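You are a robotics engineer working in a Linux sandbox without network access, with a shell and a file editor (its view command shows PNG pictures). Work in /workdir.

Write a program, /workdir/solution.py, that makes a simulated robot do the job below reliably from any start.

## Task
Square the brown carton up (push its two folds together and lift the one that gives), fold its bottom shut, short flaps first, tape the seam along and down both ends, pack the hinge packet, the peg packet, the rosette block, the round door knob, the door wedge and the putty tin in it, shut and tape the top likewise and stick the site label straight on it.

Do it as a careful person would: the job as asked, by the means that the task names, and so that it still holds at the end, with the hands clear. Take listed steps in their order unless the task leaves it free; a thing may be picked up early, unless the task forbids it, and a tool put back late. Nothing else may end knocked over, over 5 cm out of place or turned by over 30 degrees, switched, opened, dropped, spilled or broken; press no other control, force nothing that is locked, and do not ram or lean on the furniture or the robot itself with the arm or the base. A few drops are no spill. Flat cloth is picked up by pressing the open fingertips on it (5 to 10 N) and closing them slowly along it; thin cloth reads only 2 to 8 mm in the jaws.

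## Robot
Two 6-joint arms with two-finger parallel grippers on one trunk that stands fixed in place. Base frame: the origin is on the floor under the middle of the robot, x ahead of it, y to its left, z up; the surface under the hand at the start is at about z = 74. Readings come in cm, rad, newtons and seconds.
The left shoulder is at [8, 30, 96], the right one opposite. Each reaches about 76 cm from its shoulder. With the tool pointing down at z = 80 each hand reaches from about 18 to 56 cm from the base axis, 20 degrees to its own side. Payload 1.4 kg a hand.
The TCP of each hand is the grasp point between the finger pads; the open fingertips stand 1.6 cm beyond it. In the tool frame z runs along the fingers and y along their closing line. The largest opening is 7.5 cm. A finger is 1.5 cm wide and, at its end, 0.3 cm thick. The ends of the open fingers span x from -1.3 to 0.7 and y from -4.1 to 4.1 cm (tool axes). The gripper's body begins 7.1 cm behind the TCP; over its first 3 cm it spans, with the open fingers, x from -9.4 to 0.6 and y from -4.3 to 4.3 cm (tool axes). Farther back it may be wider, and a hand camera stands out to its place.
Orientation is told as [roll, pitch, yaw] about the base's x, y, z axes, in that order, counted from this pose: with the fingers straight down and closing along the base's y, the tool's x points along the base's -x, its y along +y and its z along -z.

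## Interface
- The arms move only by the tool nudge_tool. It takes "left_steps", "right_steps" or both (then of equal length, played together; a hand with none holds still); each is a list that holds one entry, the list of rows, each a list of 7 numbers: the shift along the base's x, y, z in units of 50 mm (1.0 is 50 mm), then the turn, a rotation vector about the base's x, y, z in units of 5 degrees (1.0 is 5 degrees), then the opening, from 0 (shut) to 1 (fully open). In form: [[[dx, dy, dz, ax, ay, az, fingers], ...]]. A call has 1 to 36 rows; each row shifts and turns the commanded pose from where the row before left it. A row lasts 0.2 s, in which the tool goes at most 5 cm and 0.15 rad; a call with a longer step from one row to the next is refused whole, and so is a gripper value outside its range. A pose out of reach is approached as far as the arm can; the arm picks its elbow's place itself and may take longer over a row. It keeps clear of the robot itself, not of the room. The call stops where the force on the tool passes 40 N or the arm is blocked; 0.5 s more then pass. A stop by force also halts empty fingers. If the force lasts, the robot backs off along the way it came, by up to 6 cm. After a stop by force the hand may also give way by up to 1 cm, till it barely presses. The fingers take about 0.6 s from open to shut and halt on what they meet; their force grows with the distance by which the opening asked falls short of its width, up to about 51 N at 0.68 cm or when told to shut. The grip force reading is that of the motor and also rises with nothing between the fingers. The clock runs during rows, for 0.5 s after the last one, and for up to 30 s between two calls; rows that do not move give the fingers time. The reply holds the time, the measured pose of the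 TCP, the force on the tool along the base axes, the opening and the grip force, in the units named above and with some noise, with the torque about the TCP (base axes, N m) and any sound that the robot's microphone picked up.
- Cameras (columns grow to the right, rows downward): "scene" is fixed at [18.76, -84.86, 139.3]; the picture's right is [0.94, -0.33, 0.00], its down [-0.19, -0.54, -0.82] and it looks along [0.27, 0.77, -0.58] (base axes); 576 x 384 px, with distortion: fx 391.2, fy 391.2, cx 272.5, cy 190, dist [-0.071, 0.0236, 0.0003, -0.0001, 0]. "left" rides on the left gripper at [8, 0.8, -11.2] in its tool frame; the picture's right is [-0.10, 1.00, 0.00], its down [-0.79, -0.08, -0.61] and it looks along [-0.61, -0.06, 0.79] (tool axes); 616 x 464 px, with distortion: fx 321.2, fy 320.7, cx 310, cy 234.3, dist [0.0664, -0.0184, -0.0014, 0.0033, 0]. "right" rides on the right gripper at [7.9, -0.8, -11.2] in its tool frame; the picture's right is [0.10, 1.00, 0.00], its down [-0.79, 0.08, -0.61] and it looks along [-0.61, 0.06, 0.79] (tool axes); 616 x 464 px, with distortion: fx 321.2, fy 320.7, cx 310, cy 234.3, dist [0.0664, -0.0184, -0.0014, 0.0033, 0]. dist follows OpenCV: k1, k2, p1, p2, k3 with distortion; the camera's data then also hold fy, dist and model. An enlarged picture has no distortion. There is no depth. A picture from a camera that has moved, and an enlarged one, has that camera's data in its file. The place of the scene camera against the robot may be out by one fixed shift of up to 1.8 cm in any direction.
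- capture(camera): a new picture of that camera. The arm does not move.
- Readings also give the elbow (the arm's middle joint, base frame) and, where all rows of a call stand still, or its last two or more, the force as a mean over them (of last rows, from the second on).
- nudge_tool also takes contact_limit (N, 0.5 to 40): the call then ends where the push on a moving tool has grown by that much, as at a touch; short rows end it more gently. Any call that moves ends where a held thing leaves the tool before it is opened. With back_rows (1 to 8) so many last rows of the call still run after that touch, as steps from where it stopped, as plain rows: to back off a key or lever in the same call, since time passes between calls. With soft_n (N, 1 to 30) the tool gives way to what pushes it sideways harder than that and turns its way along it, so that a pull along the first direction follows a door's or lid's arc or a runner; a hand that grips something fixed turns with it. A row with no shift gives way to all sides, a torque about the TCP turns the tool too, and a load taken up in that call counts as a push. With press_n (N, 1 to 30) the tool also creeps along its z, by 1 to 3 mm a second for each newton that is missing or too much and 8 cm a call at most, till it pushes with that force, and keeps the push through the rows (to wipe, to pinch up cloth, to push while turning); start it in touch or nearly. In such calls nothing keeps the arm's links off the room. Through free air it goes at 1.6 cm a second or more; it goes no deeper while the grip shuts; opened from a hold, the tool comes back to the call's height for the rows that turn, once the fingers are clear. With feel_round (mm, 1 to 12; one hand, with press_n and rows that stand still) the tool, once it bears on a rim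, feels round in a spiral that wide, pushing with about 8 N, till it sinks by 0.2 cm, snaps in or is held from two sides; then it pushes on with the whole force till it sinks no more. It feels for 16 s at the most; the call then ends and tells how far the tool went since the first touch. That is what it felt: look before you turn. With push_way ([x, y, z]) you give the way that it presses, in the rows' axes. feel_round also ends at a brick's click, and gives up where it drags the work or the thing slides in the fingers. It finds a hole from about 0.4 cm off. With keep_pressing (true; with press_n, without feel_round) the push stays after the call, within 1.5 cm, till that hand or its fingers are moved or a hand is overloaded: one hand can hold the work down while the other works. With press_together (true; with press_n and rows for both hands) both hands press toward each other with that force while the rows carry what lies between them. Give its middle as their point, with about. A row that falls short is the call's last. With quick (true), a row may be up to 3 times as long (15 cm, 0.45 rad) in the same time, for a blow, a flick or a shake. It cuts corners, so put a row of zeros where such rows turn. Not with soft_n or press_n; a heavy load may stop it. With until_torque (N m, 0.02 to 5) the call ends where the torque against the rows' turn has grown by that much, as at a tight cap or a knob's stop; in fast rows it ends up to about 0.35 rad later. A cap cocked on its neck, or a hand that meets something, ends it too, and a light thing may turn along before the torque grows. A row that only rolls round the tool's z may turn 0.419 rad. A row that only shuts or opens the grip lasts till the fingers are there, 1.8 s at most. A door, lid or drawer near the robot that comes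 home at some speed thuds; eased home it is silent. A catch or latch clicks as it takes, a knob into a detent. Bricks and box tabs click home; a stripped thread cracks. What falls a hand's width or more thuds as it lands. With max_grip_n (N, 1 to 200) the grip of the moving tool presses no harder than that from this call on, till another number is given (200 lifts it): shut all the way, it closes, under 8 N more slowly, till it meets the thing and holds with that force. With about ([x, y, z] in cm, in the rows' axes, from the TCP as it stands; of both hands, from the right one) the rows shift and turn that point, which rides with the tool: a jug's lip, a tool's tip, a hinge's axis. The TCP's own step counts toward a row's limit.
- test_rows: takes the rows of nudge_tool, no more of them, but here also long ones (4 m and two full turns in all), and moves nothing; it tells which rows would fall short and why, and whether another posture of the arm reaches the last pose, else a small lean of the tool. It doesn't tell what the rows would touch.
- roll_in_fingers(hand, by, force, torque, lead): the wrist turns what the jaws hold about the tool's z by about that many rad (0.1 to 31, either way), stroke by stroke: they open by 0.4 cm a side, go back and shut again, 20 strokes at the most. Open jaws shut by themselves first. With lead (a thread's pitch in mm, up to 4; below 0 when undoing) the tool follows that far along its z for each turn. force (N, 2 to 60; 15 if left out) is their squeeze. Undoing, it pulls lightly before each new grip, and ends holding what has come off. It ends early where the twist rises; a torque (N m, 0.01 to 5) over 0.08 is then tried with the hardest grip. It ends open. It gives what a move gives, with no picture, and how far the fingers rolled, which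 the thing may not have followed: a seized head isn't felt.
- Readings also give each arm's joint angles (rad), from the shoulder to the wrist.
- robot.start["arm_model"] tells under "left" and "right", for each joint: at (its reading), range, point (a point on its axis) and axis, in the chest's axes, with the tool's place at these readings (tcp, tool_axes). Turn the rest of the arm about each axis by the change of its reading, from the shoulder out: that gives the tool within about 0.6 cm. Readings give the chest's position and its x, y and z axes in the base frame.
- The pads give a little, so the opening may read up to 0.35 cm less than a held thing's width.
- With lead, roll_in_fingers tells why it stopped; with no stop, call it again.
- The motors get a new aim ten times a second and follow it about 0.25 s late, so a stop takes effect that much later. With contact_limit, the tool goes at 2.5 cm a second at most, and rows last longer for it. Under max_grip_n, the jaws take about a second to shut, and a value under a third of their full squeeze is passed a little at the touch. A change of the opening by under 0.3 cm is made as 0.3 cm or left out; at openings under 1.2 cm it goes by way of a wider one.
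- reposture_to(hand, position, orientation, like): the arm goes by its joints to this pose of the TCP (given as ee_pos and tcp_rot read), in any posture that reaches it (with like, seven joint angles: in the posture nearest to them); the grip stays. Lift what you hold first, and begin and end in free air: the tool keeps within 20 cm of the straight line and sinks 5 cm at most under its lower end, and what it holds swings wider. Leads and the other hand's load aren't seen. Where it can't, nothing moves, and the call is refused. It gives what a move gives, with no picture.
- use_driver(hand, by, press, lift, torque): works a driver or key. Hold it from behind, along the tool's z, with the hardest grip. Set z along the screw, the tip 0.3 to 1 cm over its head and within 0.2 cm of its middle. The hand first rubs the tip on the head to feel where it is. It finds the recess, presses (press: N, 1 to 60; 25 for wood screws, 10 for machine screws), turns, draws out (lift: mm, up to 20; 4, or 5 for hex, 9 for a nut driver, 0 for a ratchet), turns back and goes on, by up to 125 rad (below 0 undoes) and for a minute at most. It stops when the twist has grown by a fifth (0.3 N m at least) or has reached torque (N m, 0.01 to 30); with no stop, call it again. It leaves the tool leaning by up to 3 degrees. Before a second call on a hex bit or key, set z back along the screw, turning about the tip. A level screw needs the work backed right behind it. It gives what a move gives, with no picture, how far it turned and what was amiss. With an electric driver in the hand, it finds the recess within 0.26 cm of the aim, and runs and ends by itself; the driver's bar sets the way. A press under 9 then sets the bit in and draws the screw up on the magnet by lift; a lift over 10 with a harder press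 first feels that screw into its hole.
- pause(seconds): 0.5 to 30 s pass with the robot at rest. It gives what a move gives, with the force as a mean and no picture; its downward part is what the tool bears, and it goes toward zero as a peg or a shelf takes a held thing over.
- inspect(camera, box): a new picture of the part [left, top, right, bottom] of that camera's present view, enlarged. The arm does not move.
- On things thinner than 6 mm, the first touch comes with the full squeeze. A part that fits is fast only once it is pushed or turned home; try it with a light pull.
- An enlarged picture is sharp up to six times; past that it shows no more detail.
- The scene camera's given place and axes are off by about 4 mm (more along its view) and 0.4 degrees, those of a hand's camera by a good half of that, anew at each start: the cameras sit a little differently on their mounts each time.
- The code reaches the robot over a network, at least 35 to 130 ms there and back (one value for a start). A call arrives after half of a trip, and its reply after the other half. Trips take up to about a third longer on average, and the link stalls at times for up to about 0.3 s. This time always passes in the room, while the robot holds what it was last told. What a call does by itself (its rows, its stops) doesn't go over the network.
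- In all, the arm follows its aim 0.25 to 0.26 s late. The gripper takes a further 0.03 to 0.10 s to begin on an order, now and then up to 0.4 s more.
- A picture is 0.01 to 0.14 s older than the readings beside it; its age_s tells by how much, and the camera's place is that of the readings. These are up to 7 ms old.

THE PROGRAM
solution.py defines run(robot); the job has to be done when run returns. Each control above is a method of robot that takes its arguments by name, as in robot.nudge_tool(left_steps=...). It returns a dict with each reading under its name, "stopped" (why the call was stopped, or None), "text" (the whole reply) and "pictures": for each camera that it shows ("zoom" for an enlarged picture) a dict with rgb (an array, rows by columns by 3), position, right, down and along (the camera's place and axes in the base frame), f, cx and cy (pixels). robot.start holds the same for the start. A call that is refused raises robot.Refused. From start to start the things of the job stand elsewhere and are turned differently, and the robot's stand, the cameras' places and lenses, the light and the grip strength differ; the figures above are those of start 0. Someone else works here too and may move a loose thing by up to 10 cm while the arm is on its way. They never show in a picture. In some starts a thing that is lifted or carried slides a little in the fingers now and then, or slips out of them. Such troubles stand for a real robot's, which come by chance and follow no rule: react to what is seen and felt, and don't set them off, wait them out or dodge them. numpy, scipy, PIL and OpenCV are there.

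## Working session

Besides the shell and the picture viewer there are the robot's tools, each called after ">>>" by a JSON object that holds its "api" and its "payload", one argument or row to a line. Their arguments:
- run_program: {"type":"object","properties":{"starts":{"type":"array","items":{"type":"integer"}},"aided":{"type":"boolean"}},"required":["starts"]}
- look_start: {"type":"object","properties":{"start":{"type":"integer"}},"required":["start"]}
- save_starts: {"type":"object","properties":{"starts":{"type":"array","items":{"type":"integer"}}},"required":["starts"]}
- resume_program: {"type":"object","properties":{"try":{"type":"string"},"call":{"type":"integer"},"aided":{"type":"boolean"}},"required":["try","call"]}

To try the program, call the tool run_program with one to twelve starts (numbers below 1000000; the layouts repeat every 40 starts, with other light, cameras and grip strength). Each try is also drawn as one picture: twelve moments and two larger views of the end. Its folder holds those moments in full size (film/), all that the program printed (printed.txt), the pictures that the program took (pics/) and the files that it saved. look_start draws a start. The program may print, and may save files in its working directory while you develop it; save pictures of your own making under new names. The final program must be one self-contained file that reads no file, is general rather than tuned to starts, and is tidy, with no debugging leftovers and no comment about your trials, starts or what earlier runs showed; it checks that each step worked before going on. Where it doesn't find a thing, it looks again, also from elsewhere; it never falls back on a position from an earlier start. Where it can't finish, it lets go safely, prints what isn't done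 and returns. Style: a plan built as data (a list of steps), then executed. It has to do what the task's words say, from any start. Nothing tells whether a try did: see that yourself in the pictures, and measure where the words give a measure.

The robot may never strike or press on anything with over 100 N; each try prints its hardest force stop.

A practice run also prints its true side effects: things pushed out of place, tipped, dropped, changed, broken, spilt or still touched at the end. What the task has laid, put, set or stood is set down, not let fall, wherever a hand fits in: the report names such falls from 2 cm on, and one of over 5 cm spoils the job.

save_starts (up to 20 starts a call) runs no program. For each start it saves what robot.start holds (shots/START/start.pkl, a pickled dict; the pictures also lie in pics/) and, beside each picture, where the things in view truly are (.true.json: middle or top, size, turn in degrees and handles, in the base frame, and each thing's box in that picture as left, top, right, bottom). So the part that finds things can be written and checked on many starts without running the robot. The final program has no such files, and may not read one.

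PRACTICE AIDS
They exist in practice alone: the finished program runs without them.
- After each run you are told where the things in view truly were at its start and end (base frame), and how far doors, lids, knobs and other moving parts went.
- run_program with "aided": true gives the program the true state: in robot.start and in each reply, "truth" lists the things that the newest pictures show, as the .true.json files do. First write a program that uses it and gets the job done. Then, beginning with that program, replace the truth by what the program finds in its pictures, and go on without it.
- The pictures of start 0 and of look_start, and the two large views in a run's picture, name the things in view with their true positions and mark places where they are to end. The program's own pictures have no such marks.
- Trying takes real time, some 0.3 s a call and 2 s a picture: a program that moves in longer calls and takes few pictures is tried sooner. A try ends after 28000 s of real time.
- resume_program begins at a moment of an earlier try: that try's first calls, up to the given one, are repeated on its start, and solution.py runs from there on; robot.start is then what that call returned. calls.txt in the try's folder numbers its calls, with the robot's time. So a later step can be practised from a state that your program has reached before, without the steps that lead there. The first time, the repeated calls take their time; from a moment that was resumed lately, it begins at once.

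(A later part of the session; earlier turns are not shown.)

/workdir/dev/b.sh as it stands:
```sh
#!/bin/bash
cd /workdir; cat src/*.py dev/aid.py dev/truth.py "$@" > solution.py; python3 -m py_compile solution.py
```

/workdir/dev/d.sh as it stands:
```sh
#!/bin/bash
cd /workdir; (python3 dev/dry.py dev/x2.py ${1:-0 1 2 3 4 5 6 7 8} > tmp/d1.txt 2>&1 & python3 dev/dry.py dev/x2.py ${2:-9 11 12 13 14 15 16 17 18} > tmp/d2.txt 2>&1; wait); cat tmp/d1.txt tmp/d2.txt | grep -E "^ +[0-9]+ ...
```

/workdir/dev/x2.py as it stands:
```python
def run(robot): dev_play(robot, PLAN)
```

```bash
cd /workdir && cat src/g_tape.py; cat dev/dry.py | head -80
```

```text
# ---------------------------------------------------------------- the tape gun

ROLLER, HANDLE, ROLL = vec(14.15, -5.05, 0), vec(-7, -1.7, 0.1), vec(3.4, 0.8, 0)
REVERSED = rpy(0, 0, 180)
CAMERA_DROOP = 1.2
GUN = np.array([(u, -1.7, 0, 1.9) for u in (-13.8, -11, -8, -5)]
               + [(*(ROLL + 2.8 * turn(Z, angle) @ X), 3.0) for angle in range(0, 360, 60)]
               + [(10, -3, 0, 2.9), (14.15, -5, 1.5, 1.4), (14.15, -5, -1.5, 1.4)])


def hold_of(gun, grip, up=0.0):
    return gun.centre + gun.axes @ HANDLE + up * Z, gun.axes @ grip


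def carrying_grip(home):
    """The fingers point the farther ahead, the farther away the gun belongs."""
    return rpy(0, np.interp(home.centre[0], [40, 52], [-12, -35]), 0)


def taping_place(bot):
    """A little to the right of the work place, as far as the feeder leaves room for the gun."""
    places = [vec(max(40, bot.known['work place'][0]), y, TABLE) for y in (-5, -4, -3, -2, -1)]
    return max(places, key=lambda place: min(4.0, bot.things['feeder'].distance(place + vec(0, -17.6, 9))))


def parking_place(bot):
    """A free place where the gun lies across the right arm, so that the hand can take it either way round."""
    place = taping_place(bot)
    flat = bot.things['carton'].block()
    fixed = [bot.things['feeder'], Thing((30, 34, 27), place + 2 * Y)]
    lying = fixed + [Thing(flat.size + vec(0, 4, 0), middle, yaw) for middle, yaw in ((flat.centre, flat.yaw), (squaring_place(bot), flat.yaw / 2))]
    lying += [Thing((16, 12, 8), squaring_place(bot) - turn(Z, yaw) @ vec(3, 24, 0), yaw) for yaw in (flat.yaw, flat.yaw / 2)]
    choices = []
    for radius in range(18, 49, 2):
        for bearing in range(-80, 40, 4):
            for across in (-110, -100, -90, -80, -70, 70, 80, 90, 100, 110):
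                axes = turn(Z, bearing + across)
                gun = Thing(SIZES['gun'], vec(6, -30, 0) + turn(Z, bearing) @ X * radius - axes @ HANDLE, bearing + across, name='gun')
                spheres = moved(GUN, gun.centre, axes)
                on_table = min(spheres[4:, 0].min() - bot.known['edges'][0], spheres[4:, 1].min() - bot.known['edges'][1])
                choices.append((min(room(spheres, lying), on_table + 1, 5.0), gun))
    best = (-np.inf, None)
    for free, gun in sorted(choices, key=lambda c: (-c[0], norm(c[1].centre - bot.things['gun'].centre))):
        if free <= best[0]:
            break
        poses = [hold_of(gun, grip, up) for grip in (carrying_grip(bot.things['gun']), REVERSED) for up in (0, 8)]
        hands = [PLATFORM, fixed[0], Thing((17.4, 24.4, 19.2), place)]
        if reach('right', poses) > 0.08:
            free = min(free, *(1 + room(body('right', joints('right', *pose)[0], 5)[:-3], hands) for pose in poses))
            best = max(best, (free, gun), key=lambda choice: choice[0])
    require(best[0] > -1, 'there is no room to lay the tape gun by')
    note('park', best[0], best[1].centre, best[1].yaw)
    return best[1]


def hold_gun(bot, shift, axes):
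    bot.known['gun in hand'] = shift, axes
    bot.right.hold('gun', moved(GUN, shift, axes), (4.2, shift + axes @ X), shift + axes @ ROLLER)


def take_gun(bot, grip):
    def plan():
        p, R = hold_of(bot.things['gun'], grip)
        return dict(right=(p - 5 * R[:, 2] + 2 * Z, R, 1)), p, R

    _, p, R = approach(bot, 'gun', plan)
    gun, arm = bot.things['gun'], bot.right
    bot.known['target'] = 'gun'
    bot.go('right', (p - 3.5 * R[:, 2], R, 0.8), settle=1)
    bot.go('right', (p,), step=1, settle=1)
    bot.go('right', (None, None, 0), rest=4)
    require(1.5 < arm.opening < 2.9, 'the handle of the tape gun is not in the fingers')
    p, R = arm.pose()
    shift, axes = R.T @ (gun.centre - p), grip.T
    shift[1] = -(axes @ HANDLE)[1]
    hold_gun(bot, shift, axes)
    bot.known.setdefault('home of the gun', bot.things['gun'])
    del bot.things['gun']
    spy_gun(bot, 'taken')
    bot.go('right', (arm.aim[0] + 9 * Z,), step=2)


def gun_pose(bot, point, at, axes):
    """The tool pose that brings a point of the held gun to a place, with the gun's axes as given."""
    shift, held = bot.known['gun in hand']
    R = axes @ held.T
    return at - axes @ point - R @ shift, R


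def lay_gun(bot, gun):
    p, R = gun_pose(bot, NONE, gun.centre, gun.axes)
    travel(bot, right=(p + 9 * Z, R, 0))
    bot.go('right', (p + 3 * Z,), settle=1)
    spy_gun(bot, 'over')
    bot.go('right', (p,), step=0.6, rest=1)
    bot.right.hold(None)
    bot.things['gun'] = gun
    bot.known['target'] = 'gun'
    bot.go('right', (None, None, 0.7), rest=3)
    bot.go('right', (p - 5 * R[:, 2] + 2 * Z,))
    spy_gun(bot, 'laid')


def gun_room(bot, gun, grip):
    """The room and reach, as one figure, that the hand has for taking the gun from a place or laying it there."""
    poses = [hold_of(gun, grip, up) for up in (0, 8)]
    return min(20 * reach('right', poses), *(clearance(bot, 'right', pose, 6, blocks_of(bot, 'gun'), -1) for pose in poses))


def park_gun(bot):
    """Takes the gun from wherever it lies to its parking place."""
    gun = find(bot, 'gun', hands=['right'])
    if 'parking place' not in bot.known:
        bot.known['parking place'] = parking_place(bot)
    place = bot.known['parking place']
    options = [carrying_grip(gun)] + [rpy(roll, pitch, yaw) for roll in (0, 15, -15) for pitch in (-12, -35, 0, 20) for yaw in (0, 180)]
    take_gun(bot, max(options, key=lambda grip: min(0.5, gun_room(bot, gun, grip), gun_room(bot, place, grip))))
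    lay_gun(bot, place)


def fetch_gun(bot, grip):
    """Takes the gun by a given grip; where it has come to lie badly for that, it is first parked anew."""
    gun = find(bot, 'gun', hands=['right'])
    if gun_room(bot, gun, grip) < 0 and norm(hold_of(gun, grip)[0] - hold_of(bot.known['parking place'], grip)[0]) > 3:
        park_gun(bot)
    take_gun(bot, grip)


def make_room_for_gun(bot):
    """Slides the carton to the left as far as the gun and the hand that holds it need."""
    home, box = bot.known['home of the gun'], find(bot, 'carton')
    hand = body('right', joints('right', *hold_of(home, carrying_grip(home)))[0], 5.5)
    spheres = np.vstack([hand, moved(GUN, home.centre, home.axes)])
    shift = next(y for y in range(30) if room(spheres, [box.but(place=box.place + y * Y).block()]) > 3.5)
    if shift:
        swivel(bot, LONG, 0, box.yaw + 90, 0, box.place + (shift + 1) * Y)


def return_gun(bot):
    home = bot.known['home of the gun']
    fetch_gun(bot, carrying_grip(home))
    lay_gun(bot, home)
    gun = find(bot, 'gun', hands=['right'])
    require(norm(gun.centre - home.centre) < 4 and abs(wrap(gun.yaw - home.yaw)) < 20, 'the tape gun is not back in its place')


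def hold_down(bot):
    """The left hand presses on both long flaps, near the left end of the seam."""
    box = bot.things['carton']
    R = end_on(box.axes[:, 1], 40)
    p = tip(box.centre + 8.5 * box.axes[:, 1] + (WALL + CARD) * Z, R)
    travel(bot, left=(p + 4 * Z, R, 0.65))
    bot.go('left', (p + Z,), (p,), (None, None, None, -16 * Z), step=1)


def rolling(bot, y, z, lean, push=NONE):
    """The waypoint with the gun's roller so far along the seam from its middle, and so high over it."""
    box = bot.things['carton']
    along = box.axes[:, 1]
    u, v = along * sin(lean) - Z * cos(lean), -along * cos(lean) - Z * sin(lean)
    at = box.centre + y * along + (WALL + CARD + z) * Z
    return *gun_pose(bot, ROLLER, at, np.column_stack([u, v, np.cross(u, v)])), 0, push


def roller_at(bot):
    """How far beside the seam, along it from its middle and over it the readings put the roller."""
    box, (p, R) = bot.things['carton'], bot.right.pose()
    return (p + R @ bot.right.point - box.centre) @ box.axes - (WALL + CARD) * Z


def sight_roller(bot):
    """The left camera sees the gun's roller; that tells how the gun has shifted in the other hand."""
    view, (p, R), (shift, axes) = bot.look('left'), bot.right.pose(), bot.known['gun in hand']
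    steps, (down, _, across) = np.arange(-60, 61) / 10, (R @ axes).T
    grid = p + R @ bot.right.point + steps[:, None, None] * down + steps[:, None] * across
    orange = likeness(tones(view.sample(view.rgb, grid)) - view.table, 'orange')
    orange = cv2.morphologyEx(np.float32(orange), cv2.MORPH_CLOSE, np.ones((15, 1)))
    pattern = np.pad(np.ones((25, 47), np.float32), ((0, 8), (8, 8)), constant_values=-1)
    match = cv2.matchTemplate(orange, pattern, cv2.TM_CCORR) / pattern.size
    row, column = np.unravel_index(match.argmax(), match.shape)
    lower, aside = steps[row + 14] - CAMERA_DROOP, steps[column + 31]
    note('   sight', match.max(), lower, aside); spy_gun(bot, 'sight'); note(roller_at(bot))
    if match.max() > 0.4:
        F = turn(axes[:, 1], -np.degrees(aside / (ROLLER - HANDLE)[0]))
        hold_gun(bot, F @ shift + lower * axes[:, 0], F @ axes)


def start_tape(bot, aside):
    """Rolls up the right end wall, over the edge and on to the middle of the seam. True if the tape has stuck."""
    across, along, _ = bot.things['carton'].axes.T

    def roll(*stages, **options):
        ways = [rolling(bot, *stage) for stage in stages]
        bot.go('right', *[(p + aside * across, *rest) for p, *rest in ways], **options)
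        spy_gun(bot, 'roll'); note(roller_at(bot))
        return roller_at(bot)

    roll((-15, -6.8, 8), step=1.5, settle=2)
    bot.heard = ''
    roll((-13.4, -6.8, 8), (-13.4, -6.4, 8, 7.5 * along), (-13.4, -2.4, 8, 7.5 * along), (-13.4, -1.6, 8, 3 * along),
         (-13.7, -0.8, 8), step=0.6)
    if 'rip' in bot.heard:
        bot.heard = ''
        roll((-13.6, 2, 5), (-10, 2.4, 0), step=0.8, settle=1)
        y = roll((-10, 1.2, 0), (-9.8, 1.2, 0, 1.5 * along - 8 * Z), (-1, 1.2, 0, along - 8 * Z), step=0.6)[1]
        if abs(y + 1) < 3 and bot.heard.count('rip') > 1 and 'snap' not in bot.heard:
            return True
    _, y, z = roller_at(bot)
    roll((y, z, 5), (y - 2, z + 0.5, 5), (y - 2.5, 4, 5), (-16, 4, 8), step=1)
    return False


def lay_tape(bot):
    """Rolls a strip up the right end wall and along the whole seam; the left hand makes way once the tape holds."""
    along = bot.things['carton'].axes[:, 1]
    travel(bot, right=rolling(bot, -16, 4, 8)[:3])
    for aside in (0.3, 0.3, -1.2, 1.8):
        bot.go('right', rolling(bot, -15.5, 3.2, 8), settle=1)
        sight_roller(bot)
        if start_tape(bot, aside):
            break
    else:
        raise Trouble('the tape does not stick')
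    p, R = bot.left.aim
    bot.go('left', (None, None, None, NONE), (p + 3 * Z,), step=1)
    bot.go('left', (p + 5 * Z + 10 * along,), *swing('left', (p + 5 * Z + 10 * along, R), posture('left', ASIDE), 3), step=4.5)
    stages = (10.5, 1.2, 5, along - 8 * Z), (11.7, 1.2, 8, along - 6 * Z), (13, 1.4, 10)
    bot.go('right', *[rolling(bot, *stage) for stage in stages], step=1)
    spy_gun(bot, 'end')
    bot.known['taped'] = True


def cut_tape(bot):
    """Lowers the roller beyond the far edge till the blade behind it meets the tape."""
    for y, lean in ((14.6, 10), (15.6, 20), (14.2, 25)):
        for z in np.arange(-0.8, -5, -0.8):
            if not bot.heard.endswith('snap'):
                bot.go('right', *[rolling(bot, y, 1.5, lean)] * int(z > -1), rolling(bot, y, z, lean), step=0.6, rest=1)
                spy_gun(bot, 'cut')
        cut = bot.heard.endswith('snap')
        bot.go('right', rolling(bot, y, 2, lean), step=1)
        if cut:
            return bot.go('right', rolling(bot, 15, 5, 5), rolling(bot, -12, 7, 0), step=4)
    raise Trouble('the tape is not cut')


def taped(bot, views, points, across):
    """The share of the points in view on the carton at which a picture shows tape, which is less blue than the card beside it."""
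    found, in_view = np.zeros((2, len(points)), bool)
    for view in views:
        spots = np.array([points + aside * across for aside in (-6, -0.4, 0.4, 6)])
        shown = (view.sample(view.free, spots) > 250).all(0)
        shown &= first_hit(view.eye, points, bot.things['carton'].shape()[0]) > 0.985
        blue = tones(view.sample(view.rgb, spots))[..., 2]
        found |= shown & (blue[[1, 2]].max(0) < blue[[0, 3]].mean(0) - 0.15)
        in_view |= shown
        note('   tape', view.camera, np.where(shown, (blue[[1, 2]].max(0) - blue[[0, 3]].mean(0)) * 100, 99).round().astype(int))
    return found.sum() / max(in_view.sum(), len(points) / 2)


def lay_gun_by(bot):
    lay_gun(bot, bot.known['parking place'])


def check_strip(bot):
    """Looks whether the strip runs up the right end and along the seam."""
    box = find(bot, 'carton')
    views, (across, along, _) = bot.known['last views'], box.axes.T
    top = box.centre + (WALL + CARD) * Z
    end = top - (LONG + CARD) * along
    require(taped(bot, views, line(end - Z, end - 4 * Z, 6), across) > 0.8, 'the tape is not down the end of the carton', Doubt)
    require(taped(bot, views, line(end + along, top + 9 * along, 20), across) > 0.8, 'the tape is not along the seam', Doubt)
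"""dry run: python3 dev/dry.py exp.py layouts... -> reach margins and gaps per step"""
import sys,glob,pickle,json,os,numpy as np
os.makedirs('/workdir/tmp/dry',exist_ok=True); exp=os.path.abspath(sys.argv[1]); os.chdir('/workdir/tmp/dry')
W=[]
def DRY(b,hand,p,R=None,opening=None):
    if hand is None:
        if W:
            m=min(W,key=lambda w:w[0]); g=min(W,key=lambda w:w[1]); c=min(W,key=lambda w:w[2][0]); out=[]
            if m[0]<-.005: out.append(f'margin {m[0]:.2f} {m[3][0]} {m[4].round()} q={np.degrees(m[5]).round()} L{m[6]}')
            if g[1]<0.5: out.append(f'arms {g[1]:.1f} L{g[6]}')
            if c[2][0]<0.7: out.append(f'{c[2][1]} {c[2][0]:.1f} {c[3][0]} {c[4].round()} L{c[6]}')
            if out: print(f'  {K} {p}:',' | '.join(out))
        W.clear(); b.known['target']=None; return
    q,mg=joints(hand,p,R); B=body(hand,q,7.5*opening); AT[hand]=B; o='left' if hand=='right' else 'right'
    H=np.vstack([B,moved(b.arm[hand].held,p,R)]); f=sys._getframe()
    while f.f_code.co_name in('DRY','solve','move','go','both'): f=f.f_back
    cl=[(room(B[:-3],[PLATFORM]),'platform')]+[(room(H,[t.block()]),n) for n,t in b.things.items() if n!='carton' and not (n==b.known.get('target'))]
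    W.append((mg,gap(B,AT[o]) if o in AT else 9,min(cl),hand,p,q,f'{f.f_code.co_name}:{f.f_lineno-f.f_code.co_firstlineno}'+(f'<{f.f_back.f_code.co_name}' if f.f_code.co_name=='travel' else '')))
AT={}
exec(''.join(open(f).read() for f in sorted(glob.glob('/workdir/src/*.py'))+['/workdir/dev/aid.py','/workdir/dev/truth.py',exp]))
class Fake:
    Refused=Exception
    def __init__(s,k):
        s.start=pickle.load(open(f'/workdir/shots/{k}/start.pkl','rb')); s.r={k:v for k,v in s.start.items() if k!='pictures'}; s.r.update(text='',stopped=None); T={}
        for c in('scene','left','right'):
            for t in json.load(open(f'/workdir/shots/{k}/pics/000_{c}.true.json'))['things']: T[t['name']]=t
        for d in sorted(glob.glob(f'/workdir/runs/*_start{k}/views.pkl'))[:1]:
            for v in pickle.load(open(d,'rb'))['views'][:22]: T.update({n:t for n,t in v['truth'].items() if n not in T})
        if 'label feeder' not in T:
            l=T['site label']; T['label feeder']=dict(l,name='label feeder',centre=vec(*l['centre'])+2.6*turn(Z,l['yaw']+90)@X)
        if 'blue tape gun' not in T: T['blue tape gun']=dict(name='blue tape gun',centre=[T['brown carton']['centre'][0]+3,T['brown carton']['centre'][1]-39,76.9],yaw=0,foot_top_z=[74])
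        s.start['truth']=list(T.values()); s.pose={h:read_pose(s.r,h) for h in HANDS}
    def nudge_tool(s,**k):
        for h in HANDS:
            for row in k.get(h+'_steps',[[]])[0]:
                p,R=s.pose[h]; s.pose[h]=(p+5*vec(*row[:3]),spin(np.radians(5*vec(*row[3:6])))@R); s.r[h+'_opening']=max(row[6]*7.5,.27)
            s.r[h+'_ee_pos']=s.pose[h][0]; s.r[h+'_tcp_rot']=Rotation.from_matrix(s.pose[h][1]@DOWN).as_euler('xyz')
        s.r['t']+=.5+.2*max(len(k.get(h+'_steps',[[]])[0]) for h in HANDS); return dict(s.r)
    def pause(s,seconds): s.r['t']+=seconds; return dict(s.r)
_n=note
def note(*a):
    pass
def calibrate(b): to_posture(b,REST)
def require(c,m,k=0):
    if not c and any(w in m for w in ('free way','no room','reach','drag')): print('  ',K,'REQ',m,sys._getframe(1).f_lineno,sys._getframe(3).f_code.co_name,sys._getframe(3).f_lineno)
def refit(b,*a,**k): b.known['last views']=[]; return True
def sight_roller(b): pass
def sight_label(b,e,s): return e,b.things['carton']
def taped(*a): return 1
_cut=cut_tape
def cut_tape(b):
    b.go('right',rolling(b,14.6,1.5,10),rolling(b,14.6,-3,10)); b.heard='snap'; _cut(b)
PLAN=[(a,[(c,cut_tape if s is _cut else globals()[s.__name__],*r) for c,s,*r in st]) for a,st in PLAN]
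Arm.has_lost=lambda *a:False
def roller_at(b):
    box,(p,R)=b.things['carton'],b.right.aim; r=(p+R@b.right.point-box.centre)@box.axes-(WALL+CARD)*Z; b.heard='rip'
    return r+3*Y*(0<r[2]<2 and r[1]<-13)
def take_stock(bot):
    T=bot.robot.truth; c=T['brown carton']
    bot.things['carton']=Carton(vec(*c['centre'])+8.5*turn(Z,c['yaw'])@X,c['yaw']+90,-90,-88)
    for n in SIZES:
        t=true_thing(T,n)
        if t: bot.things[n]=t
    e=[25,36,35,23,23.5,24,28.5,18,31,35,25,29,21,24,23.5,24,29,21,21,23][K]; r={5:-51,2:-53,7:-50,9:-50}.get(K,-58)
    bot.known['edges']=(e,r,r+124); bot.known['work place']=vec(np.clip(e+11,39,45),0,TABLE)
DevBot.look=lambda *a,**k:None
Arm.pose=lambda s:getattr(s,'aim',None) or chain(s.hand,s.angles())[:2]
Bot.settle=lambda *a:None
PLAN=[(a,[(c,globals()[s.__name__],*r) for c,s,*r in st]) for a,st in PLAN]
for K in (map(int,sys.argv[2:]) if sys.argv[2:] else range(20)):
    AT.clear(); W.clear(); f=Fake(K); run(f)
print('t',round(f.r['t']))
```

```bash
cd /workdir && sed -i "s/b.heard='rip'$/b.heard='rip rip'/" dev/dry.py && N=40 dev/d.sh | grep -v "bring_carton\|fold_long"; dev/b.sh dev/x2.py
```

```text
  8 fetch_gun: platform 0.0 r [ 27. -45.  80.] Ltake_gun:8
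  8 fetch_gun: platform 0.0 r [ 27. -45.  80.] Ltake_gun:8
  8 fetch_gun: platform 0.0 r [ 27. -45.  80.] Ltake_gun:8
  8 fetch_gun: platform 0.0 r [ 27. -45.  80.] Ltake_gun:8
  8 lay_gun_by: platform 0.4 r [ 27. -45.  77.] Llay_gun:9
  8 lay_gun_by: platform 0.4 r [ 27. -45.  77.] Llay_gun:9
  8 lay_gun_by: platform 0.4 r [ 27. -45.  77.] Llay_gun:9
  8 lay_gun_by: platform 0.4 r [ 27. -45.  77.] Llay_gun:9
  5 lay_tape: feeder 0.5 r [ 40. -25.  98.] Lroll:2
  7 lay_tape: feeder 0.5 r [ 40. -23.  98.] Lroll:2
  12 pack_one: platform 0.7 l [28. 28. 76.] Ltake:10
  16 pack_one: round door knob 0.7 l [55. 45. 76.] Ltake:12
  2 square_up: arms 0.5 Lsquare_up:28
  9 square_up: arms 0.5 Lsquare_up:30
  17 square_up: platform 0.2 l [28.  3. 78.] Lsquare_up:32
  1 take_label: gun 0.3 r [ 44. -46.  82.] Ltake_label:19
  4 take_label: gun 0.3 r [ 37. -45.  82.] Ltake_label:21
```

>>> {"api": "run_program", "payload": {
  "starts": [1,3,4,5,6,10,11,12],
  "aided": true
}}

```text
start 1: the program ran to its end; ended at 1152 s after 555 calls; force stops 0; side effects: none; picture: runs/100_start1/film.png
truly, at the start (base frame, cm): brown carton middle [51.4, 7.5, 74.2], turned -82.0 degrees; hinge packet middle [55.8, 35.1, 75.4], turned 174.0 degrees; brown carton inside top [47.0, 6.9, 82.8], turned -82.0 degrees; peg packet middle [41.8, 29.2, 75.7], turned 12.0 degrees; rosette block middle [58.8, 25.9, 75.2], turned -161.0 degrees; round door knob middle [71.4, 27.9, 75.9], turned -109.0 degrees; door wedge middle [66.3, 39.3, 75.5], turned -24.0 degrees; putty tin middle [47.2, 49.9, 75.7], turned 116.0 degrees; site label middle [51.7, -48.6, 81.5], turned -111.0 degrees; brown carton front bottom flap middle [42.1, 6.2, 74.2], turned to 0.0 degrees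 (shut 90.0, open 0.0); brown carton back bottom flap middle [44.5, -10.6, 75.2], turned to 0.0 degrees (shut 90.0, open 0.0); brown carton left bottom flap middle [42.0, 9.8, 74.9], turned to 0.0 degrees (shut 90.0, open 0.0); brown carton right bottom flap middle [45.4, -14.0, 74.5], turned to -0.0 degrees (shut 90.0, open 0.0); brown carton back wall middle [53.8, -9.3, 75.2], turned to 178.0 degrees (shut 90.0, open 0.0); brown carton left wall middle [50.9, 11.0, 74.9], turned to 2.0 degrees (shut 90.0, open 0.0); brown carton front top flap middle [60.7, 8.8, 74.2], turned to 0.0 degrees (shut 90.0, open 0.0)
truly, at the end (base frame, cm): brown carton middle [54.8, -6.1, 79.2], turned -93.0 degrees; site label middle [51.7, -48.6, 81.5], turned -111.0 degrees; brown carton back top flap middle [41.7, -5.7, 84.3], turned to 90.4 degrees (shut 90.0, open 0.0); brown carton right top flap middle [45.6, -13.6, 83.6], turned to 93.7 degrees (shut 90.0, open 0.0); brown carton front top flap middle [50.5, -5.8, 84.3], turned to 90.2 degrees (shut 90.0, open 0.0); brown carton left top flap middle [46.6, 2.1, 83.8], turned to 90.9 degrees (shut 90.0, open 0.0); brown carton back wall middle [37.4, -5.4, 79.2], turned to 91.3 degrees (shut 90.0, open 0.0); brown carton right wall middle [45.4, -17.9, 79.2], turned to 88.7 degrees (shut 90.0, open 0.0); brown carton left wall middle [46.8, 6.4, 79.2], turned to 88.7 degrees (shut 90.0, open 0.0)
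truly, parts that move: brown carton front bottom flap turns from 90 (shut) to 0 (open) degrees: 0 at the start, -0.3 to 90.4 on the way, 90 at the end; brown carton back bottom flap turns from 90 (shut) to 0 (open) degrees: 0 at the start, -2.1 to 90.4 on the way, 90 at the end; brown carton left bottom flap turns from 90 (shut) to 0 (open) degrees: 0 at the start, 0 to 163.4 on the way, 89.7 at the end; brown carton right bottom flap turns from 90 (shut) to 0 (open) degrees: -0 at the start, -0 to 165 on the way, 89.7 at the end; brown carton back wall turns from 90 (shut) to 0 (open) degrees: 178 at the start, 45 to 178 on the way, 91.3 at the end; brown carton left wall turns from 90 (shut) to 0 (open) degrees: 2 at the start, 2 to 131.8 on the way, 88.7 at the end; brown carton front top flap turns from 90 (shut) to 0 (open) degrees: 0 at the start, -0.9 to 90.3 on the way, 90.2 at the end; brown carton left top flap turns from 90 (shut) to 0 (open) degrees: 0 at the start, 0 to 140.7 on the way, 90.9 at the end
Trying again to stick the label on: the label is not where it should be.
Trying again to stick the label on: the label is not where it should be.

start 3: the program ran to its end; ended at 904 s after 458 calls; force stops 0; side effects: none; picture: runs/100_start3/film.png
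truly, at the start (base frame, cm): brown carton middle [43.7, 10.9, 74.2], turned -99.0 degrees; hinge packet middle [35.0, 32.9, 75.4], turned -49.0 degrees; brown carton inside top [39.3, 11.5, 82.8], turned -99.0 degrees; peg packet middle [36.1, 46.1, 75.7], turned -89.0 degrees; rosette block middle [62.4, 5.4, 75.2], turned 104.0 degrees; round door knob middle [47.7, 39.6, 75.9], turned -5.0 degrees; door wedge middle [51.0, 47.3, 75.5], turned -172.0 degrees; putty tin middle [62.9, 42.1, 75.7], turned -56.0 degrees; site label middle [32.2, -43.7, 81.5], turned -105.0 degrees; brown carton back bottom flap middle [31.9, -4.5, 75.2], turned to 0.0 degrees (shut 90.0, open 0.0); brown carton back wall middle [41.2, -5.9, 75.2], turned to 178.0 degrees (shut 90.0, open 0.0); brown carton front bottom flap middle [34.4, 12.3, 74.2], turned to 0.0 degrees (shut 90.0, open 0.0); brown carton left bottom flap middle [35.4, 15.7, 74.9], turned to 0.0 degrees (shut 90.0, open 0.0); brown carton left wall middle [44.3, 14.3, 74.9], turned to 2.0 degrees (shut 90.0, open 0.0); brown carton back top flap middle [50.4, -7.3, 75.2], turned to 0.0 degrees (shut 90.0, open 0.0); brown carton front top flap middle [53.0, 9.4, 74.2], turned to 0.0 degrees (shut 90.0, open 0.0)
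truly, at the end (base frame, cm): brown carton middle [36.3, -3.1, 79.2], turned 63.0 degrees; round door knob middle [47.0, -9.4, 79.8], turned -121.0 degrees; site label middle [32.2, -43.7, 81.5], turned -105.0 degrees; brown carton front top flap middle [36.3, -3.1, 88.6], turned to 0.6 degrees (shut 90.0, open 0.0); brown carton left top flap middle [40.4, -14.0, 85.5], turned to 68.0 degrees (shut 90.0, open 0.0); brown carton left wall middle [38.7, -17.6, 79.2], turned to 88.0 degrees (shut 90.0, open 0.0); brown carton right top flap middle [47.8, 0.2, 83.8], turned to 91.3 degrees (shut 90.0, open 0.0); label feeder middle [34.7, -44.4, 77.7], turned -105.0 degrees; brown carton back top flap middle [52.0, -10.3, 88.6], turned to 0.5 degrees (shut 90.0, open 0.0); brown carton right wall middle [49.6, 4.2, 79.2], turned to 88.0 degrees (shut 90.0, open 0.0); brown carton front bottom flap middle [40.1, -5.0, 74.2], turned to 90.0 degrees (shut 90.0, open 0.0); brown carton back wall middle [52.1, -10.4, 79.2], turned to 92.0 degrees (shut 90.0, open 0.0); blue tape gun middle [49.8, -53.2, 76.9], turned 33.0 degrees
truly, parts that move: brown carton back bottom flap turns from 90 (shut) to 0 (open) degrees: 0 at the start, -1.2 to 90.5 on the way, 90.2 at the end; brown carton back wall turns from 90 (shut) to 0 (open) degrees: 178 at the start, 45 to 178 on the way, 92 at the end; brown carton front bottom flap turns from 90 (shut) to 0 (open) degrees: 0 at the start, -0.1 to 90.5 on the way, 90 at the end; brown carton left bottom flap turns from 90 (shut) to 0 (open) degrees: 0 at the start, -0.1 to 162.8 on the way, 89.7 at the end; brown carton left wall turns from 90 (shut) to 0 (open) degrees: 2 at the start, 2 to 132.6 on the way, 88 at the end; brown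 carton back top flap turns from 90 (shut) to 0 (open) degrees: 0 at the start, -0.9 to 12.2 on the way, 0.5 at the end; brown carton front top flap turns from 90 (shut) to 0 (open) degrees: 0 at the start, -0.8 to 3.4 on the way, 0.6 at the end; brown carton left top flap turns from 90 (shut) to 0 (open) degrees: 0 at the start, 0 to 113.1 on the way, 68 at the end
Trying again to pack thing 2 of 6: the rosette block cannot be taken as it lies now.
Trying again to fold the top shut and tape its seam: a move was stopped.
Trying again to fold the top shut and tape its seam: the left hand cannot reach [51.  9. 97.].

start 4: the program ran to its end; ended at 1318 s after 662 calls; force stops 0; side effects: none; picture: runs/100_start4/film.png
truly, at the start (base frame, cm): brown carton middle [43.5, 9.0, 74.2], turned -90.0 degrees; hinge packet middle [33.0, 27.0, 75.4], turned -2.0 degrees; brown carton inside top [39.0, 9.0, 82.8], turned -90.0 degrees; peg packet middle [54.7, 45.6, 75.7], turned 99.0 degrees; rosette block middle [44.4, 44.9, 75.2], turned 128.0 degrees; round door knob middle [63.0, 40.1, 75.9], turned -90.0 degrees; door wedge middle [30.7, 42.6, 75.5], turned 96.0 degrees; putty tin middle [61.6, 13.4, 75.7], turned -26.0 degrees; site label middle [42.0, -45.0, 81.5], turned -90.0 degrees; label feeder middle [44.6, -45.0, 77.7], turned -90.0 degrees; blue tape gun middle [45.9, -30.3, 76.9], turned 5.0 degrees; brown carton right bottom flap middle [34.5, -11.5, 74.5], turned to -0.0 degrees (shut 90.0, open 0.0); brown carton right wall middle [43.5, -11.5, 74.5], turned to 2.0 degrees (shut 90.0, open 0.0); brown carton back bottom flap middle [34.1, -8.0, 75.2], turned to 0.0 degrees (shut 90.0, open 0.0); brown carton back wall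 middle [43.5, -8.0, 75.2], turned to 178.0 degrees (shut 90.0, open 0.0); brown carton back top flap middle [52.9, -8.0, 75.2], turned to 0.0 degrees (shut 90.0, open 0.0)
truly, at the end (base frame, cm): brown carton middle [49.6, -6.4, 79.2], turned -96.0 degrees; site label middle [36.3, -4.9, 84.5], turned -6.0 degrees; label feeder middle [44.6, -45.0, 77.7], turned -90.0 degrees; brown carton right wall middle [39.6, -17.8, 79.2], turned to 88.7 degrees (shut 90.0, open 0.0); blue tape gun middle [46.3, -30.3, 76.9], turned 10.0 degrees; brown carton right top flap middle [40.0, -13.5, 83.7], turned to 92.9 degrees (shut 90.0, open 0.0); brown carton back top flap middle [36.6, -5.3, 84.3], turned to 90.1 degrees (shut 90.0, open 0.0); brown carton left wall middle [42.3, 6.5, 79.2], turned to 88.7 degrees (shut 90.0, open 0.0); brown carton back wall middle [32.3, -4.9, 79.2], turned to 91.3 degrees (shut 90.0, open 0.0); brown carton left top flap middle [42.0, 2.2, 83.9], turned to 89.8 degrees (shut 90.0, open 0.0); brown carton front top flap middle [45.3, -6.0, 84.3], turned to 90.0 degrees (shut 90.0, open 0.0)
truly, parts that move: brown carton right bottom flap turns from 90 (shut) to 0 (open) degrees: -0 at the start, -0.5 to 164.9 on the way, 89.7 at the end; brown carton right wall turns from 90 (shut) to 0 (open) degrees: 2 at the start, 2 to 135 on the way, 88.7 at the end; brown carton back bottom flap turns from 90 (shut) to 0 (open) degrees: 0 at the start, -1.4 to 90.5 on the way, 90 at the end; brown carton back wall turns from 90 (shut) to 0 (open) degrees: 178 at the start, 45 to 178 on the way, 91.3 at the end; brown carton back top flap turns from 90 (shut) to 0 (open) degrees: 0 at the start, -1.1 to 90.4 on the way, 90.1 at the end; brown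 carton left bottom flap turns from 90 (shut) to 0 (open) degrees: 0 at the start, 0 to 163.2 on the way, 89.7 at the end; brown carton front bottom flap turns from 90 (shut) to 0 (open) degrees: 0 at the start, -0.6 to 90.4 on the way, 90 at the end; brown carton left wall turns from 90 (shut) to 0 (open) degrees: 2 at the start, 2 to 130.9 on the way, 88.7 at the end
Trying again to pack thing 6 of 6: the putty tin cannot be taken as it lies now.

start 5: the program ran to its end; ended at 1203 s after 603 calls; force stops 0; side effects: none; picture: runs/100_start5/film.png
truly, at the start (base frame, cm): brown carton middle [46.5, 27.8, 74.2], turned -86.0 degrees; hinge packet middle [51.2, 57.0, 75.4], turned 30.0 degrees; brown carton inside top [42.1, 27.4, 82.8], turned -86.0 degrees; peg packet middle [31.3, 47.6, 75.7], turned -11.0 degrees; rosette block middle [37.3, 61.1, 75.2], turned -152.0 degrees; round door knob middle [40.0, 46.9, 75.9], turned -90.0 degrees; door wedge middle [51.2, 46.8, 75.5], turned 162.0 degrees; putty tin middle [67.3, 41.1, 75.7], turned 4.0 degrees; site label middle [41.3, -31.4, 81.5], turned -93.0 degrees; brown carton back bottom flap middle [38.4, 10.1, 75.2], turned to 0.0 degrees (shut 90.0, open 0.0); brown carton back wall middle [47.7, 10.8, 75.2], turned to 178.0 degrees (shut 90.0, open 0.0); blue tape gun middle [46.8, -11.6, 76.9], turned -4.0 degrees; brown carton front bottom flap middle [37.2, 27.1, 74.2], turned to 0.0 degrees (shut 90.0, open 0.0); brown carton left bottom flap middle [37.3, 30.6, 74.9], turned to 0.0 degrees (shut 90.0, open 0.0); brown carton back top flap middle [57.1, 11.5, 75.2], turned to 0.0 degrees (shut 90.0, open 0.0); brown carton left wall middle [46.3, 31.3, 74.9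], turned to 2.0 degrees (shut 90.0, open 0.0)
truly, at the end (base frame, cm): brown carton middle [50.3, 10.5, 79.2], turned -90.0 degrees; site label middle [37.2, 10.6, 84.5], turned 0.0 degrees; label feeder middle [43.9, -31.5, 77.7], turned -93.0 degrees; brown carton left wall middle [41.6, 22.6, 79.2], turned to 88.9 degrees (shut 90.0, open 0.0); brown carton left top flap middle [41.7, 18.3, 83.9], turned to 89.9 degrees (shut 90.0, open 0.0); brown carton back top flap middle [37.2, 10.3, 84.3], turned to 90.1 degrees (shut 90.0, open 0.0); brown carton back wall middle [32.9, 10.3, 79.2], turned to 91.1 degrees (shut 90.0, open 0.0); brown carton front top flap middle [46.0, 10.5, 84.3], turned to 90.1 degrees (shut 90.0, open 0.0); blue tape gun middle [47.5, -11.2, 76.9], turned -6.0 degrees
truly, parts that move: brown carton back bottom flap turns from 90 (shut) to 0 (open) degrees: 0 at the start, -1.5 to 90.5 on the way, 90 at the end; brown carton back wall turns from 90 (shut) to 0 (open) degrees: 178 at the start, 45 to 178 on the way, 91.1 at the end; brown carton front bottom flap turns from 90 (shut) to 0 (open) degrees: 0 at the start, -0.4 to 90.4 on the way, 90 at the end; brown carton left bottom flap turns from 90 (shut) to 0 (open) degrees: 0 at the start, -0.5 to 162.5 on the way, 89.7 at the end; brown carton back top flap turns from 90 (shut) to 0 (open) degrees: 0 at the start, -0.8 to 90.4 on the way, 90.1 at the end; brown carton left wall turns from 90 (shut) to 0 (open) degrees: 2 at the start, 2 to 135 on the way, 88.9 at the end; brown carton left top flap turns from 90 (shut) to 0 (open) degrees: 0 at the start, 0 to 140.7 on the way, 89.9 at the end; brown carton front top flap turns from 90 (shut) to 0 (open) degrees: 0 at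 the start, 0 to 90.3 on the way, 90.1 at the end

start 6: the program ran to its end; ended at 725 s after 367 calls; force stops 0; side effects: none; picture: runs/100_start6/film.png
truly, at the start (base frame, cm): brown carton middle [43.7, 15.5, 74.2], turned -84.0 degrees; hinge packet middle [46.9, 36.0, 75.4], turned 80.0 degrees; brown carton inside top [39.2, 15.0, 82.8], turned -84.0 degrees; peg packet middle [65.0, 51.0, 75.7], turned -22.0 degrees; rosette block middle [65.4, 14.9, 75.2], turned -148.0 degrees; round door knob middle [45.0, 47.9, 75.9], turned 37.0 degrees; door wedge middle [57.0, 31.1, 75.5], turned -16.0 degrees; putty tin middle [58.5, 41.1, 75.7], turned -135.0 degrees; site label middle [48.9, -44.7, 81.5], turned -66.0 degrees; brown carton back bottom flap middle [36.2, -2.4, 75.2], turned to 0.0 degrees (shut 90.0, open 0.0); brown carton left bottom flap middle [34.4, 18.0, 74.9], turned to 0.0 degrees (shut 90.0, open 0.0); brown carton front bottom flap middle [34.3, 14.5, 74.2], turned to 0.0 degrees (shut 90.0, open 0.0); brown carton left wall middle [43.3, 19.0, 74.9], turned to 2.0 degrees (shut 90.0, open 0.0); brown carton back wall middle [45.5, -1.4, 75.2], turned to 178.0 degrees (shut 90.0, open 0.0); brown carton left top flap middle [52.2, 20.0, 74.9], turned to 0.0 degrees (shut 90.0, open 0.0); brown carton back top flap middle [54.9, -0.4, 75.2], turned to 0.0 degrees (shut 90.0, open 0.0)
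truly, at the end (base frame, cm): brown carton middle [32.5, 0.1, 79.2], turned 94.0 degrees; hinge packet middle [38.4, 0.8, 76.1], turned -86.0 degrees; peg packet middle [65.0, 51.0, 75.7], turned -22.0 degrees; rosette block middle [38.8, -7.5, 76.0], turned 95.0 degrees; round door knob middle [45.0, 47.9, 75.9], turned 37.0 degrees; door wedge middle [57.0, 31.1, 75.5], turned -16.0 degrees; putty tin middle [58.5, 41.1, 75.7], turned -135.0 degrees; site label middle [48.9, -44.7, 81.5], turned -66.0 degrees; brown carton right top flap middle [40.3, 13.2, 88.2], turned to -1.4 degrees (shut 90.0, open 0.0); brown carton left top flap middle [42.1, -11.2, 88.2], turned to 0.0 degrees (shut 90.0, open 0.0); brown carton front top flap middle [32.6, 0.1, 88.6], turned to 1.2 degrees (shut 90.0, open 0.0); brown carton right wall middle [40.3, 13.1, 79.2], turned to 87.9 degrees (shut 90.0, open 0.0); brown carton left wall middle [42.1, -11.2, 79.2], turned to 87.9 degrees (shut 90.0, open 0.0); brown carton back top flap middle [49.7, 1.9, 88.6], turned to 1.4 degrees (shut 90.0, open 0.0); brown carton right bottom flap middle [40.8, 8.8, 74.6], turned to 90.0 degrees (shut 90.0, open 0.0); brown carton left bottom flap middle [41.6, -6.9, 74.6], turned to 90.0 degrees (shut 90.0, open 0.0)
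truly, parts that move: brown carton back bottom flap turns from 90 (shut) to 0 (open) degrees: 0 at the start, -1.3 to 90.4 on the way, 90.2 at the end; brown carton left bottom flap turns from 90 (shut) to 0 (open) degrees: 0 at the start, -0.5 to 162.4 on the way, 90 at the end; brown carton front bottom flap turns from 90 (shut) to 0 (open) degrees: 0 at the start, -0.2 to 90.4 on the way, 90.2 at the end; brown carton left wall turns from 90 (shut) to 0 (open) degrees: 2 at the start, 2 to 132.2 on the way, 87.9 at the end; brown carton back wall turns from 90 (shut) to 0 (open) degrees: 178 at the start, 45 to 178 on the way, 92.1 at the end; brown carton left top flap turns from 90 (shut) to 0 (open) degrees: 0 at the start, 0 to 0 on the way, 0 at the end; brown carton back top flap turns from 90 (shut) to 0 (open) degrees: 0 at the start, -0.9 to 3.9 on the way, 1.4 at the end; brown carton front top flap turns from 90 (shut) to 0 (open) degrees: 0 at the start, 0 to 1.4 on the way, 1.2 at the end
Trying again to pack thing 2 of 6: the door wedge cannot be taken as it lies now.
Trying again to pack thing 3 of 6: no free way for the left hand.
Trying again to pack thing 3 of 6: no free way for the left hand.

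start 10: the program ran to its end; ended at 1305 s after 672 calls; force stops 0; side effects: none; picture: runs/100_start10/film.png
truly, at the start (base frame, cm): brown carton middle [38.5, 14.4, 74.2], turned -83.0 degrees; hinge packet middle [37.3, 33.7, 75.4], turned -168.0 degrees; brown carton inside top [34.1, 13.9, 82.8], turned -83.0 degrees; peg packet middle [59.1, 38.3, 75.7], turned -47.0 degrees; rosette block middle [45.6, 42.4, 75.2], turned -64.0 degrees; round door knob middle [62.1, 16.4, 75.9], turned 105.0 degrees; door wedge middle [63.4, 2.5, 75.5], turned 114.0 degrees; putty tin middle [35.5, 45.0, 75.7], turned 49.0 degrees; brown carton back bottom flap middle [31.2, -3.6, 75.2], turned to 0.0 degrees (shut 90.0, open 0.0); brown carton back wall middle [40.5, -2.4, 75.2], turned to 178.0 degrees (shut 90.0, open 0.0); brown carton front bottom flap middle [29.2, 13.3, 74.2], turned to 0.0 degrees (shut 90.0, open 0.0); brown carton left bottom flap middle [29.1, 16.8, 74.9], turned to 0.0 degrees (shut 90.0, open 0.0); brown carton left wall middle [38.1, 17.9, 74.9], turned to 2.0 degrees (shut 90.0, open 0.0); brown carton back top flap middle [49.8, -1.3, 75.2], turned to 0.0 degrees (shut 90.0, open 0.0); brown carton left top flap middle [47.0, 19.0, 74.9], turned to 0.0 degrees (shut 90.0, open 0.0); brown carton front top flap middle [47.8, 15.5, 74.2], turned to 0.0 degrees (shut 90.0, open 0.0)
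truly, at the end (base frame, cm): brown carton middle [50.3, -3.1, 79.2], turned -89.0 degrees; site label middle [37.5, -2.7, 84.5], turned 3.0 degrees; brown carton right wall middle [41.9, -15.6, 79.2], turned to 88.8 degrees (shut 90.0, open 0.0); label feeder middle [54.9, -41.9, 77.7], turned -92.0 degrees; brown carton right top flap middle [41.8, -11.3, 83.7], turned to 93.5 degrees (shut 90.0, open 0.0); brown carton left wall middle [41.3, 8.7, 79.2], turned to 88.8 degrees (shut 90.0, open 0.0); brown carton back top flap middle [37.3, -3.7, 84.3], turned to 90.3 degrees (shut 90.0, open 0.0); blue tape gun middle [54.9, -23.1, 76.9], turned 11.0 degrees; brown carton back wall middle [33.0, -3.8, 79.2], turned to 91.2 degrees (shut 90.0, open 0.0); brown carton left top flap middle [41.5, 4.4, 83.9], turned to 90.0 degrees (shut 90.0, open 0.0); brown carton front top flap middle [46.0, -3.2, 84.3], turned to 90.2 degrees (shut 90.0, open 0.0)
truly, parts that move: brown carton back bottom flap turns from 90 (shut) to 0 (open) degrees: 0 at the start, -1.2 to 90.5 on the way, 90 at the end; brown carton back wall turns from 90 (shut) to 0 (open) degrees: 178 at the start, 45 to 178 on the way, 91.2 at the end; brown carton front bottom flap turns from 90 (shut) to 0 (open) degrees: 0 at the start, -0.5 to 90.5 on the way, 90 at the end; brown carton left bottom flap turns from 90 (shut) to 0 (open) degrees: 0 at the start, 0 to 163.3 on the way, 89.7 at the end; brown carton left wall turns from 90 (shut) to 0 (open) degrees: 2 at the start, 2 to 130.8 on the way, 88.8 at the end; brown carton back top flap turns from 90 (shut) to 0 (open) degrees: 0 at the start, -0.9 to 90.4 on the way, 90.3 at the end; brown carton left top flap turns from 90 (shut) to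 0 (open) degrees: 0 at the start, 0 to 140.7 on the way, 90 at the end; brown carton front top flap turns from 90 (shut) to 0 (open) degrees: 0 at the start, 0 to 90.4 on the way, 90.2 at the end

start 11: the program ran to its end; ended at 679 s after 332 calls; force stops 0; side effects: none; picture: runs/100_start11/film.png
truly, at the start (base frame, cm): brown carton middle [51.2, 20.5, 74.2], turned -100.0 degrees; hinge packet middle [40.1, 39.3, 75.4], turned 23.0 degrees; brown carton inside top [46.8, 21.3, 82.8], turned -100.0 degrees; peg packet middle [43.7, 54.0, 75.7], turned 103.0 degrees; rosette block middle [52.8, 38.5, 75.2], turned 99.0 degrees; round door knob middle [51.9, 47.8, 75.9], turned 76.0 degrees; door wedge middle [66.9, 41.5, 75.5], turned 0.0 degrees; putty tin middle [67.4, 51.9, 75.7], turned 117.0 degrees; site label middle [36.6, -39.1, 81.5], turned -82.0 degrees; brown carton back bottom flap middle [39.0, 5.3, 75.2], turned to 0.0 degrees (shut 90.0, open 0.0); brown carton right bottom flap middle [38.8, 1.8, 74.5], turned to -0.0 degrees (shut 90.0, open 0.0); brown carton left bottom flap middle [42.9, 25.5, 74.9], turned to 0.0 degrees (shut 90.0, open 0.0); brown carton front bottom flap middle [41.9, 22.1, 74.2], turned to 0.0 degrees (shut 90.0, open 0.0); brown carton back wall middle [48.3, 3.8, 75.2], turned to 178.0 degrees (shut 90.0, open 0.0); brown carton left wall middle [51.8, 24.0, 74.9], turned to 2.0 degrees (shut 90.0, open 0.0); brown carton back top flap middle [57.5, 2.2, 75.2], turned to 0.0 degrees (shut 90.0, open 0.0)
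truly, at the end (base frame, cm): brown carton middle [31.6, -0.1, 79.2], turned 88.0 degrees; hinge packet middle [37.0, 1.1, 76.0], turned -91.0 degrees; brown carton inside top [40.2, -0.4, 74.8], turned 88.0 degrees; peg packet middle [53.2, 55.8, 75.7], turned 112.0 degrees; rosette block middle [37.2, -7.9, 76.0], turned -1.0 degrees; round door knob middle [51.9, 47.8, 75.9], turned 76.0 degrees; door wedge middle [43.7, -7.8, 76.2], turned -88.0 degrees; putty tin middle [67.4, 51.9, 75.7], turned 117.0 degrees; site label middle [36.6, -39.1, 81.5], turned -82.0 degrees; brown carton left top flap middle [39.9, -12.3, 88.2], turned to 0.0 degrees (shut 90.0, open 0.0); brown carton front top flap middle [31.6, -0.1, 88.6], turned to 1.0 degrees (shut 90.0, open 0.0); brown carton left wall middle [39.9, -12.3, 79.2], turned to 87.7 degrees (shut 90.0, open 0.0); brown carton back top flap middle [48.8, -0.1, 88.6], turned to 1.2 degrees (shut 90.0, open 0.0); brown carton left bottom flap middle [39.8, -8.0, 74.6], turned to 90.0 degrees (shut 90.0, open 0.0); label feeder middle [39.2, -38.7, 77.7], turned -82.0 degrees; brown carton front bottom flap middle [35.9, -0.3, 74.2], turned to 90.2 degrees (shut 90.0, open 0.0)
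truly, parts that move: brown carton back bottom flap turns from 90 (shut) to 0 (open) degrees: 0 at the start, -1.7 to 90.5 on the way, 90.2 at the end; brown carton right bottom flap turns from 90 (shut) to 0 (open) degrees: -0 at the start, -1.5 to 165.1 on the way, 90 at the end; brown carton left bottom flap turns from 90 (shut) to 0 (open) degrees: 0 at the start, -0.5 to 162.6 on the way, 90 at the end; brown carton front bottom flap turns from 90 (shut) to 0 (open) degrees: 0 at the start, -0.6 to 90.4 on the way, 90.2 at the end; brown carton back wall turns from 90 (shut) to 0 (open) degrees: 178 at the start, 45 to 178 on the way, 92.3 at the end; brown carton left wall turns from 90 (shut) to 0 (open) degrees: 2 at the start, 2 to 131.6 on the way, 87.7 at the end; brown carton back top flap turns from 90 (shut) to 0 (open) degrees: 0 at the start, -0.9 to 3.3 on the way, 1.2 at the end; brown carton right wall turns from 90 (shut) to 0 (open) degrees: 2 at the start, 2 to 135 on the way, 87.7 at the end
Trying again to pack thing 4 of 6: the peg packet is not in the fingers.
Trying again to pack thing 4 of 6: the peg packet cannot be taken as it lies now.

start 12: the program ran to its end; ended at 729 s after 359 calls; force stops 0; side effects: none; picture: runs/100_start12/film.png
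truly, at the start (base frame, cm): brown carton middle [38.2, 7.2, 74.2], turned -72.0 degrees; hinge packet middle [27.2, 28.0, 75.4], turned 22.0 degrees; brown carton inside top [33.9, 5.8, 82.8], turned -72.0 degrees; peg packet middle [39.1, 39.3, 75.7], turned 46.0 degrees; rosette block middle [37.9, 25.7, 75.2], turned -8.0 degrees; round door knob middle [55.3, 43.6, 75.9], turned 51.0 degrees; door wedge middle [54.2, 22.4, 75.5], turned -88.0 degrees; putty tin middle [49.0, 33.6, 75.7], turned -90.0 degrees; site label middle [48.4, -47.3, 81.5], turned -94.0 degrees; brown carton front bottom flap middle [29.2, 4.3, 74.2], turned to 0.0 degrees (shut 90.0, open 0.0); brown carton left bottom flap middle [28.5, 7.8, 74.9], turned to 0.0 degrees (shut 90.0, open 0.0); brown carton back bottom flap middle [34.5, -11.8, 75.2], turned to 0.0 degrees (shut 90.0, open 0.0); brown carton left wall middle [37.1, 10.6, 74.9], turned to 2.0 degrees (shut 90.0, open 0.0); brown carton back wall middle [43.4, -8.9, 75.2], turned to 178.0 degrees (shut 90.0, open 0.0); brown carton left top flap middle [45.6, 13.3, 74.9], turned to 0.0 degrees (shut 90.0, open 0.0); brown carton front top flap middle [47.1, 10.1, 74.2], turned to 0.0 degrees (shut 90.0, open 0.0)
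truly, at the end (base frame, cm): brown carton middle [30.4, 1.5, 79.2], turned 91.0 degrees; hinge packet middle [36.0, 2.5, 76.0], turned -90.0 degrees; brown carton inside top [39.1, 1.7, 74.8], turned 91.0 degrees; peg packet middle [39.1, 39.3, 75.7], turned 46.0 degrees; rosette block middle [36.3, -5.3, 76.0], turned -90.0 degrees; round door knob middle [55.3, 43.6, 75.9], turned 51.0 degrees; door wedge middle [55.3, 22.8, 75.5], turned -74.0 degrees; putty tin middle [49.0, 33.6, 75.7], turned -90.0 degrees; site label middle [48.4, -47.3, 81.5], turned -94.0 degrees; brown carton left top flap middle [39.3, -10.2, 88.2], turned to 0.0 degrees (shut 90.0, open 0.0); brown carton right top flap middle [38.8, 14.1, 88.2], turned to -0.0 degrees (shut 90.0, open 0.0); brown carton front top flap middle [30.5, 1.5, 88.6], turned to 1.0 degrees (shut 90.0, open 0.0); brown carton left wall middle [39.3, -10.2, 79.2], turned to 88.3 degrees (shut 90.0, open 0.0); brown carton right wall middle [38.9, 14.1, 79.2], turned to 88.3 degrees (shut 90.0, open 0.0); brown carton back top flap middle [47.6, 2.3, 88.6], turned to 1.3 degrees (shut 90.0, open 0.0); brown carton left bottom flap middle [39.1, -5.9, 74.6], turned to 90.0 degrees (shut 90.0, open 0.0)
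truly, parts that move: brown carton front bottom flap turns from 90 (shut) to 0 (open) degrees: 0 at the start, -0.7 to 90.5 on the way, 90.3 at the end; brown carton left bottom flap turns from 90 (shut) to 0 (open) degrees: 0 at the start, 0 to 163.7 on the way, 90 at the end; brown carton back bottom flap turns from 90 (shut) to 0 (open) degrees: 0 at the start, -2.2 to 90.4 on the way, 90.3 at the end; brown carton left wall turns from 90 (shut) to 0 (open) degrees: 2 at the start, 2 to 130.8 on the way, 88.3 at the end; brown carton back wall turns from 90 (shut) to 0 (open) degrees: 178 at the start, 45 to 178 on the way, 91.7 at the end; brown carton left top flap turns from 90 (shut) to 0 (open) degrees: 0 at the start, 0 to 0 on the way, 0 at the end; brown carton front top flap turns from 90 (shut) to 0 (open) degrees: 0 at the start, 0 to 1 on the way, 1 at the end; brown carton back top flap turns from 90 (shut) to 0 (open) degrees: 0 at the start, -0.9 to 2.4 on the way, 1.3 at the end
Trying again to pack thing 3 of 6: the door wedge cannot be taken as it lies now.
Trying again to pack thing 3 of 6: no free way for the left hand.
```

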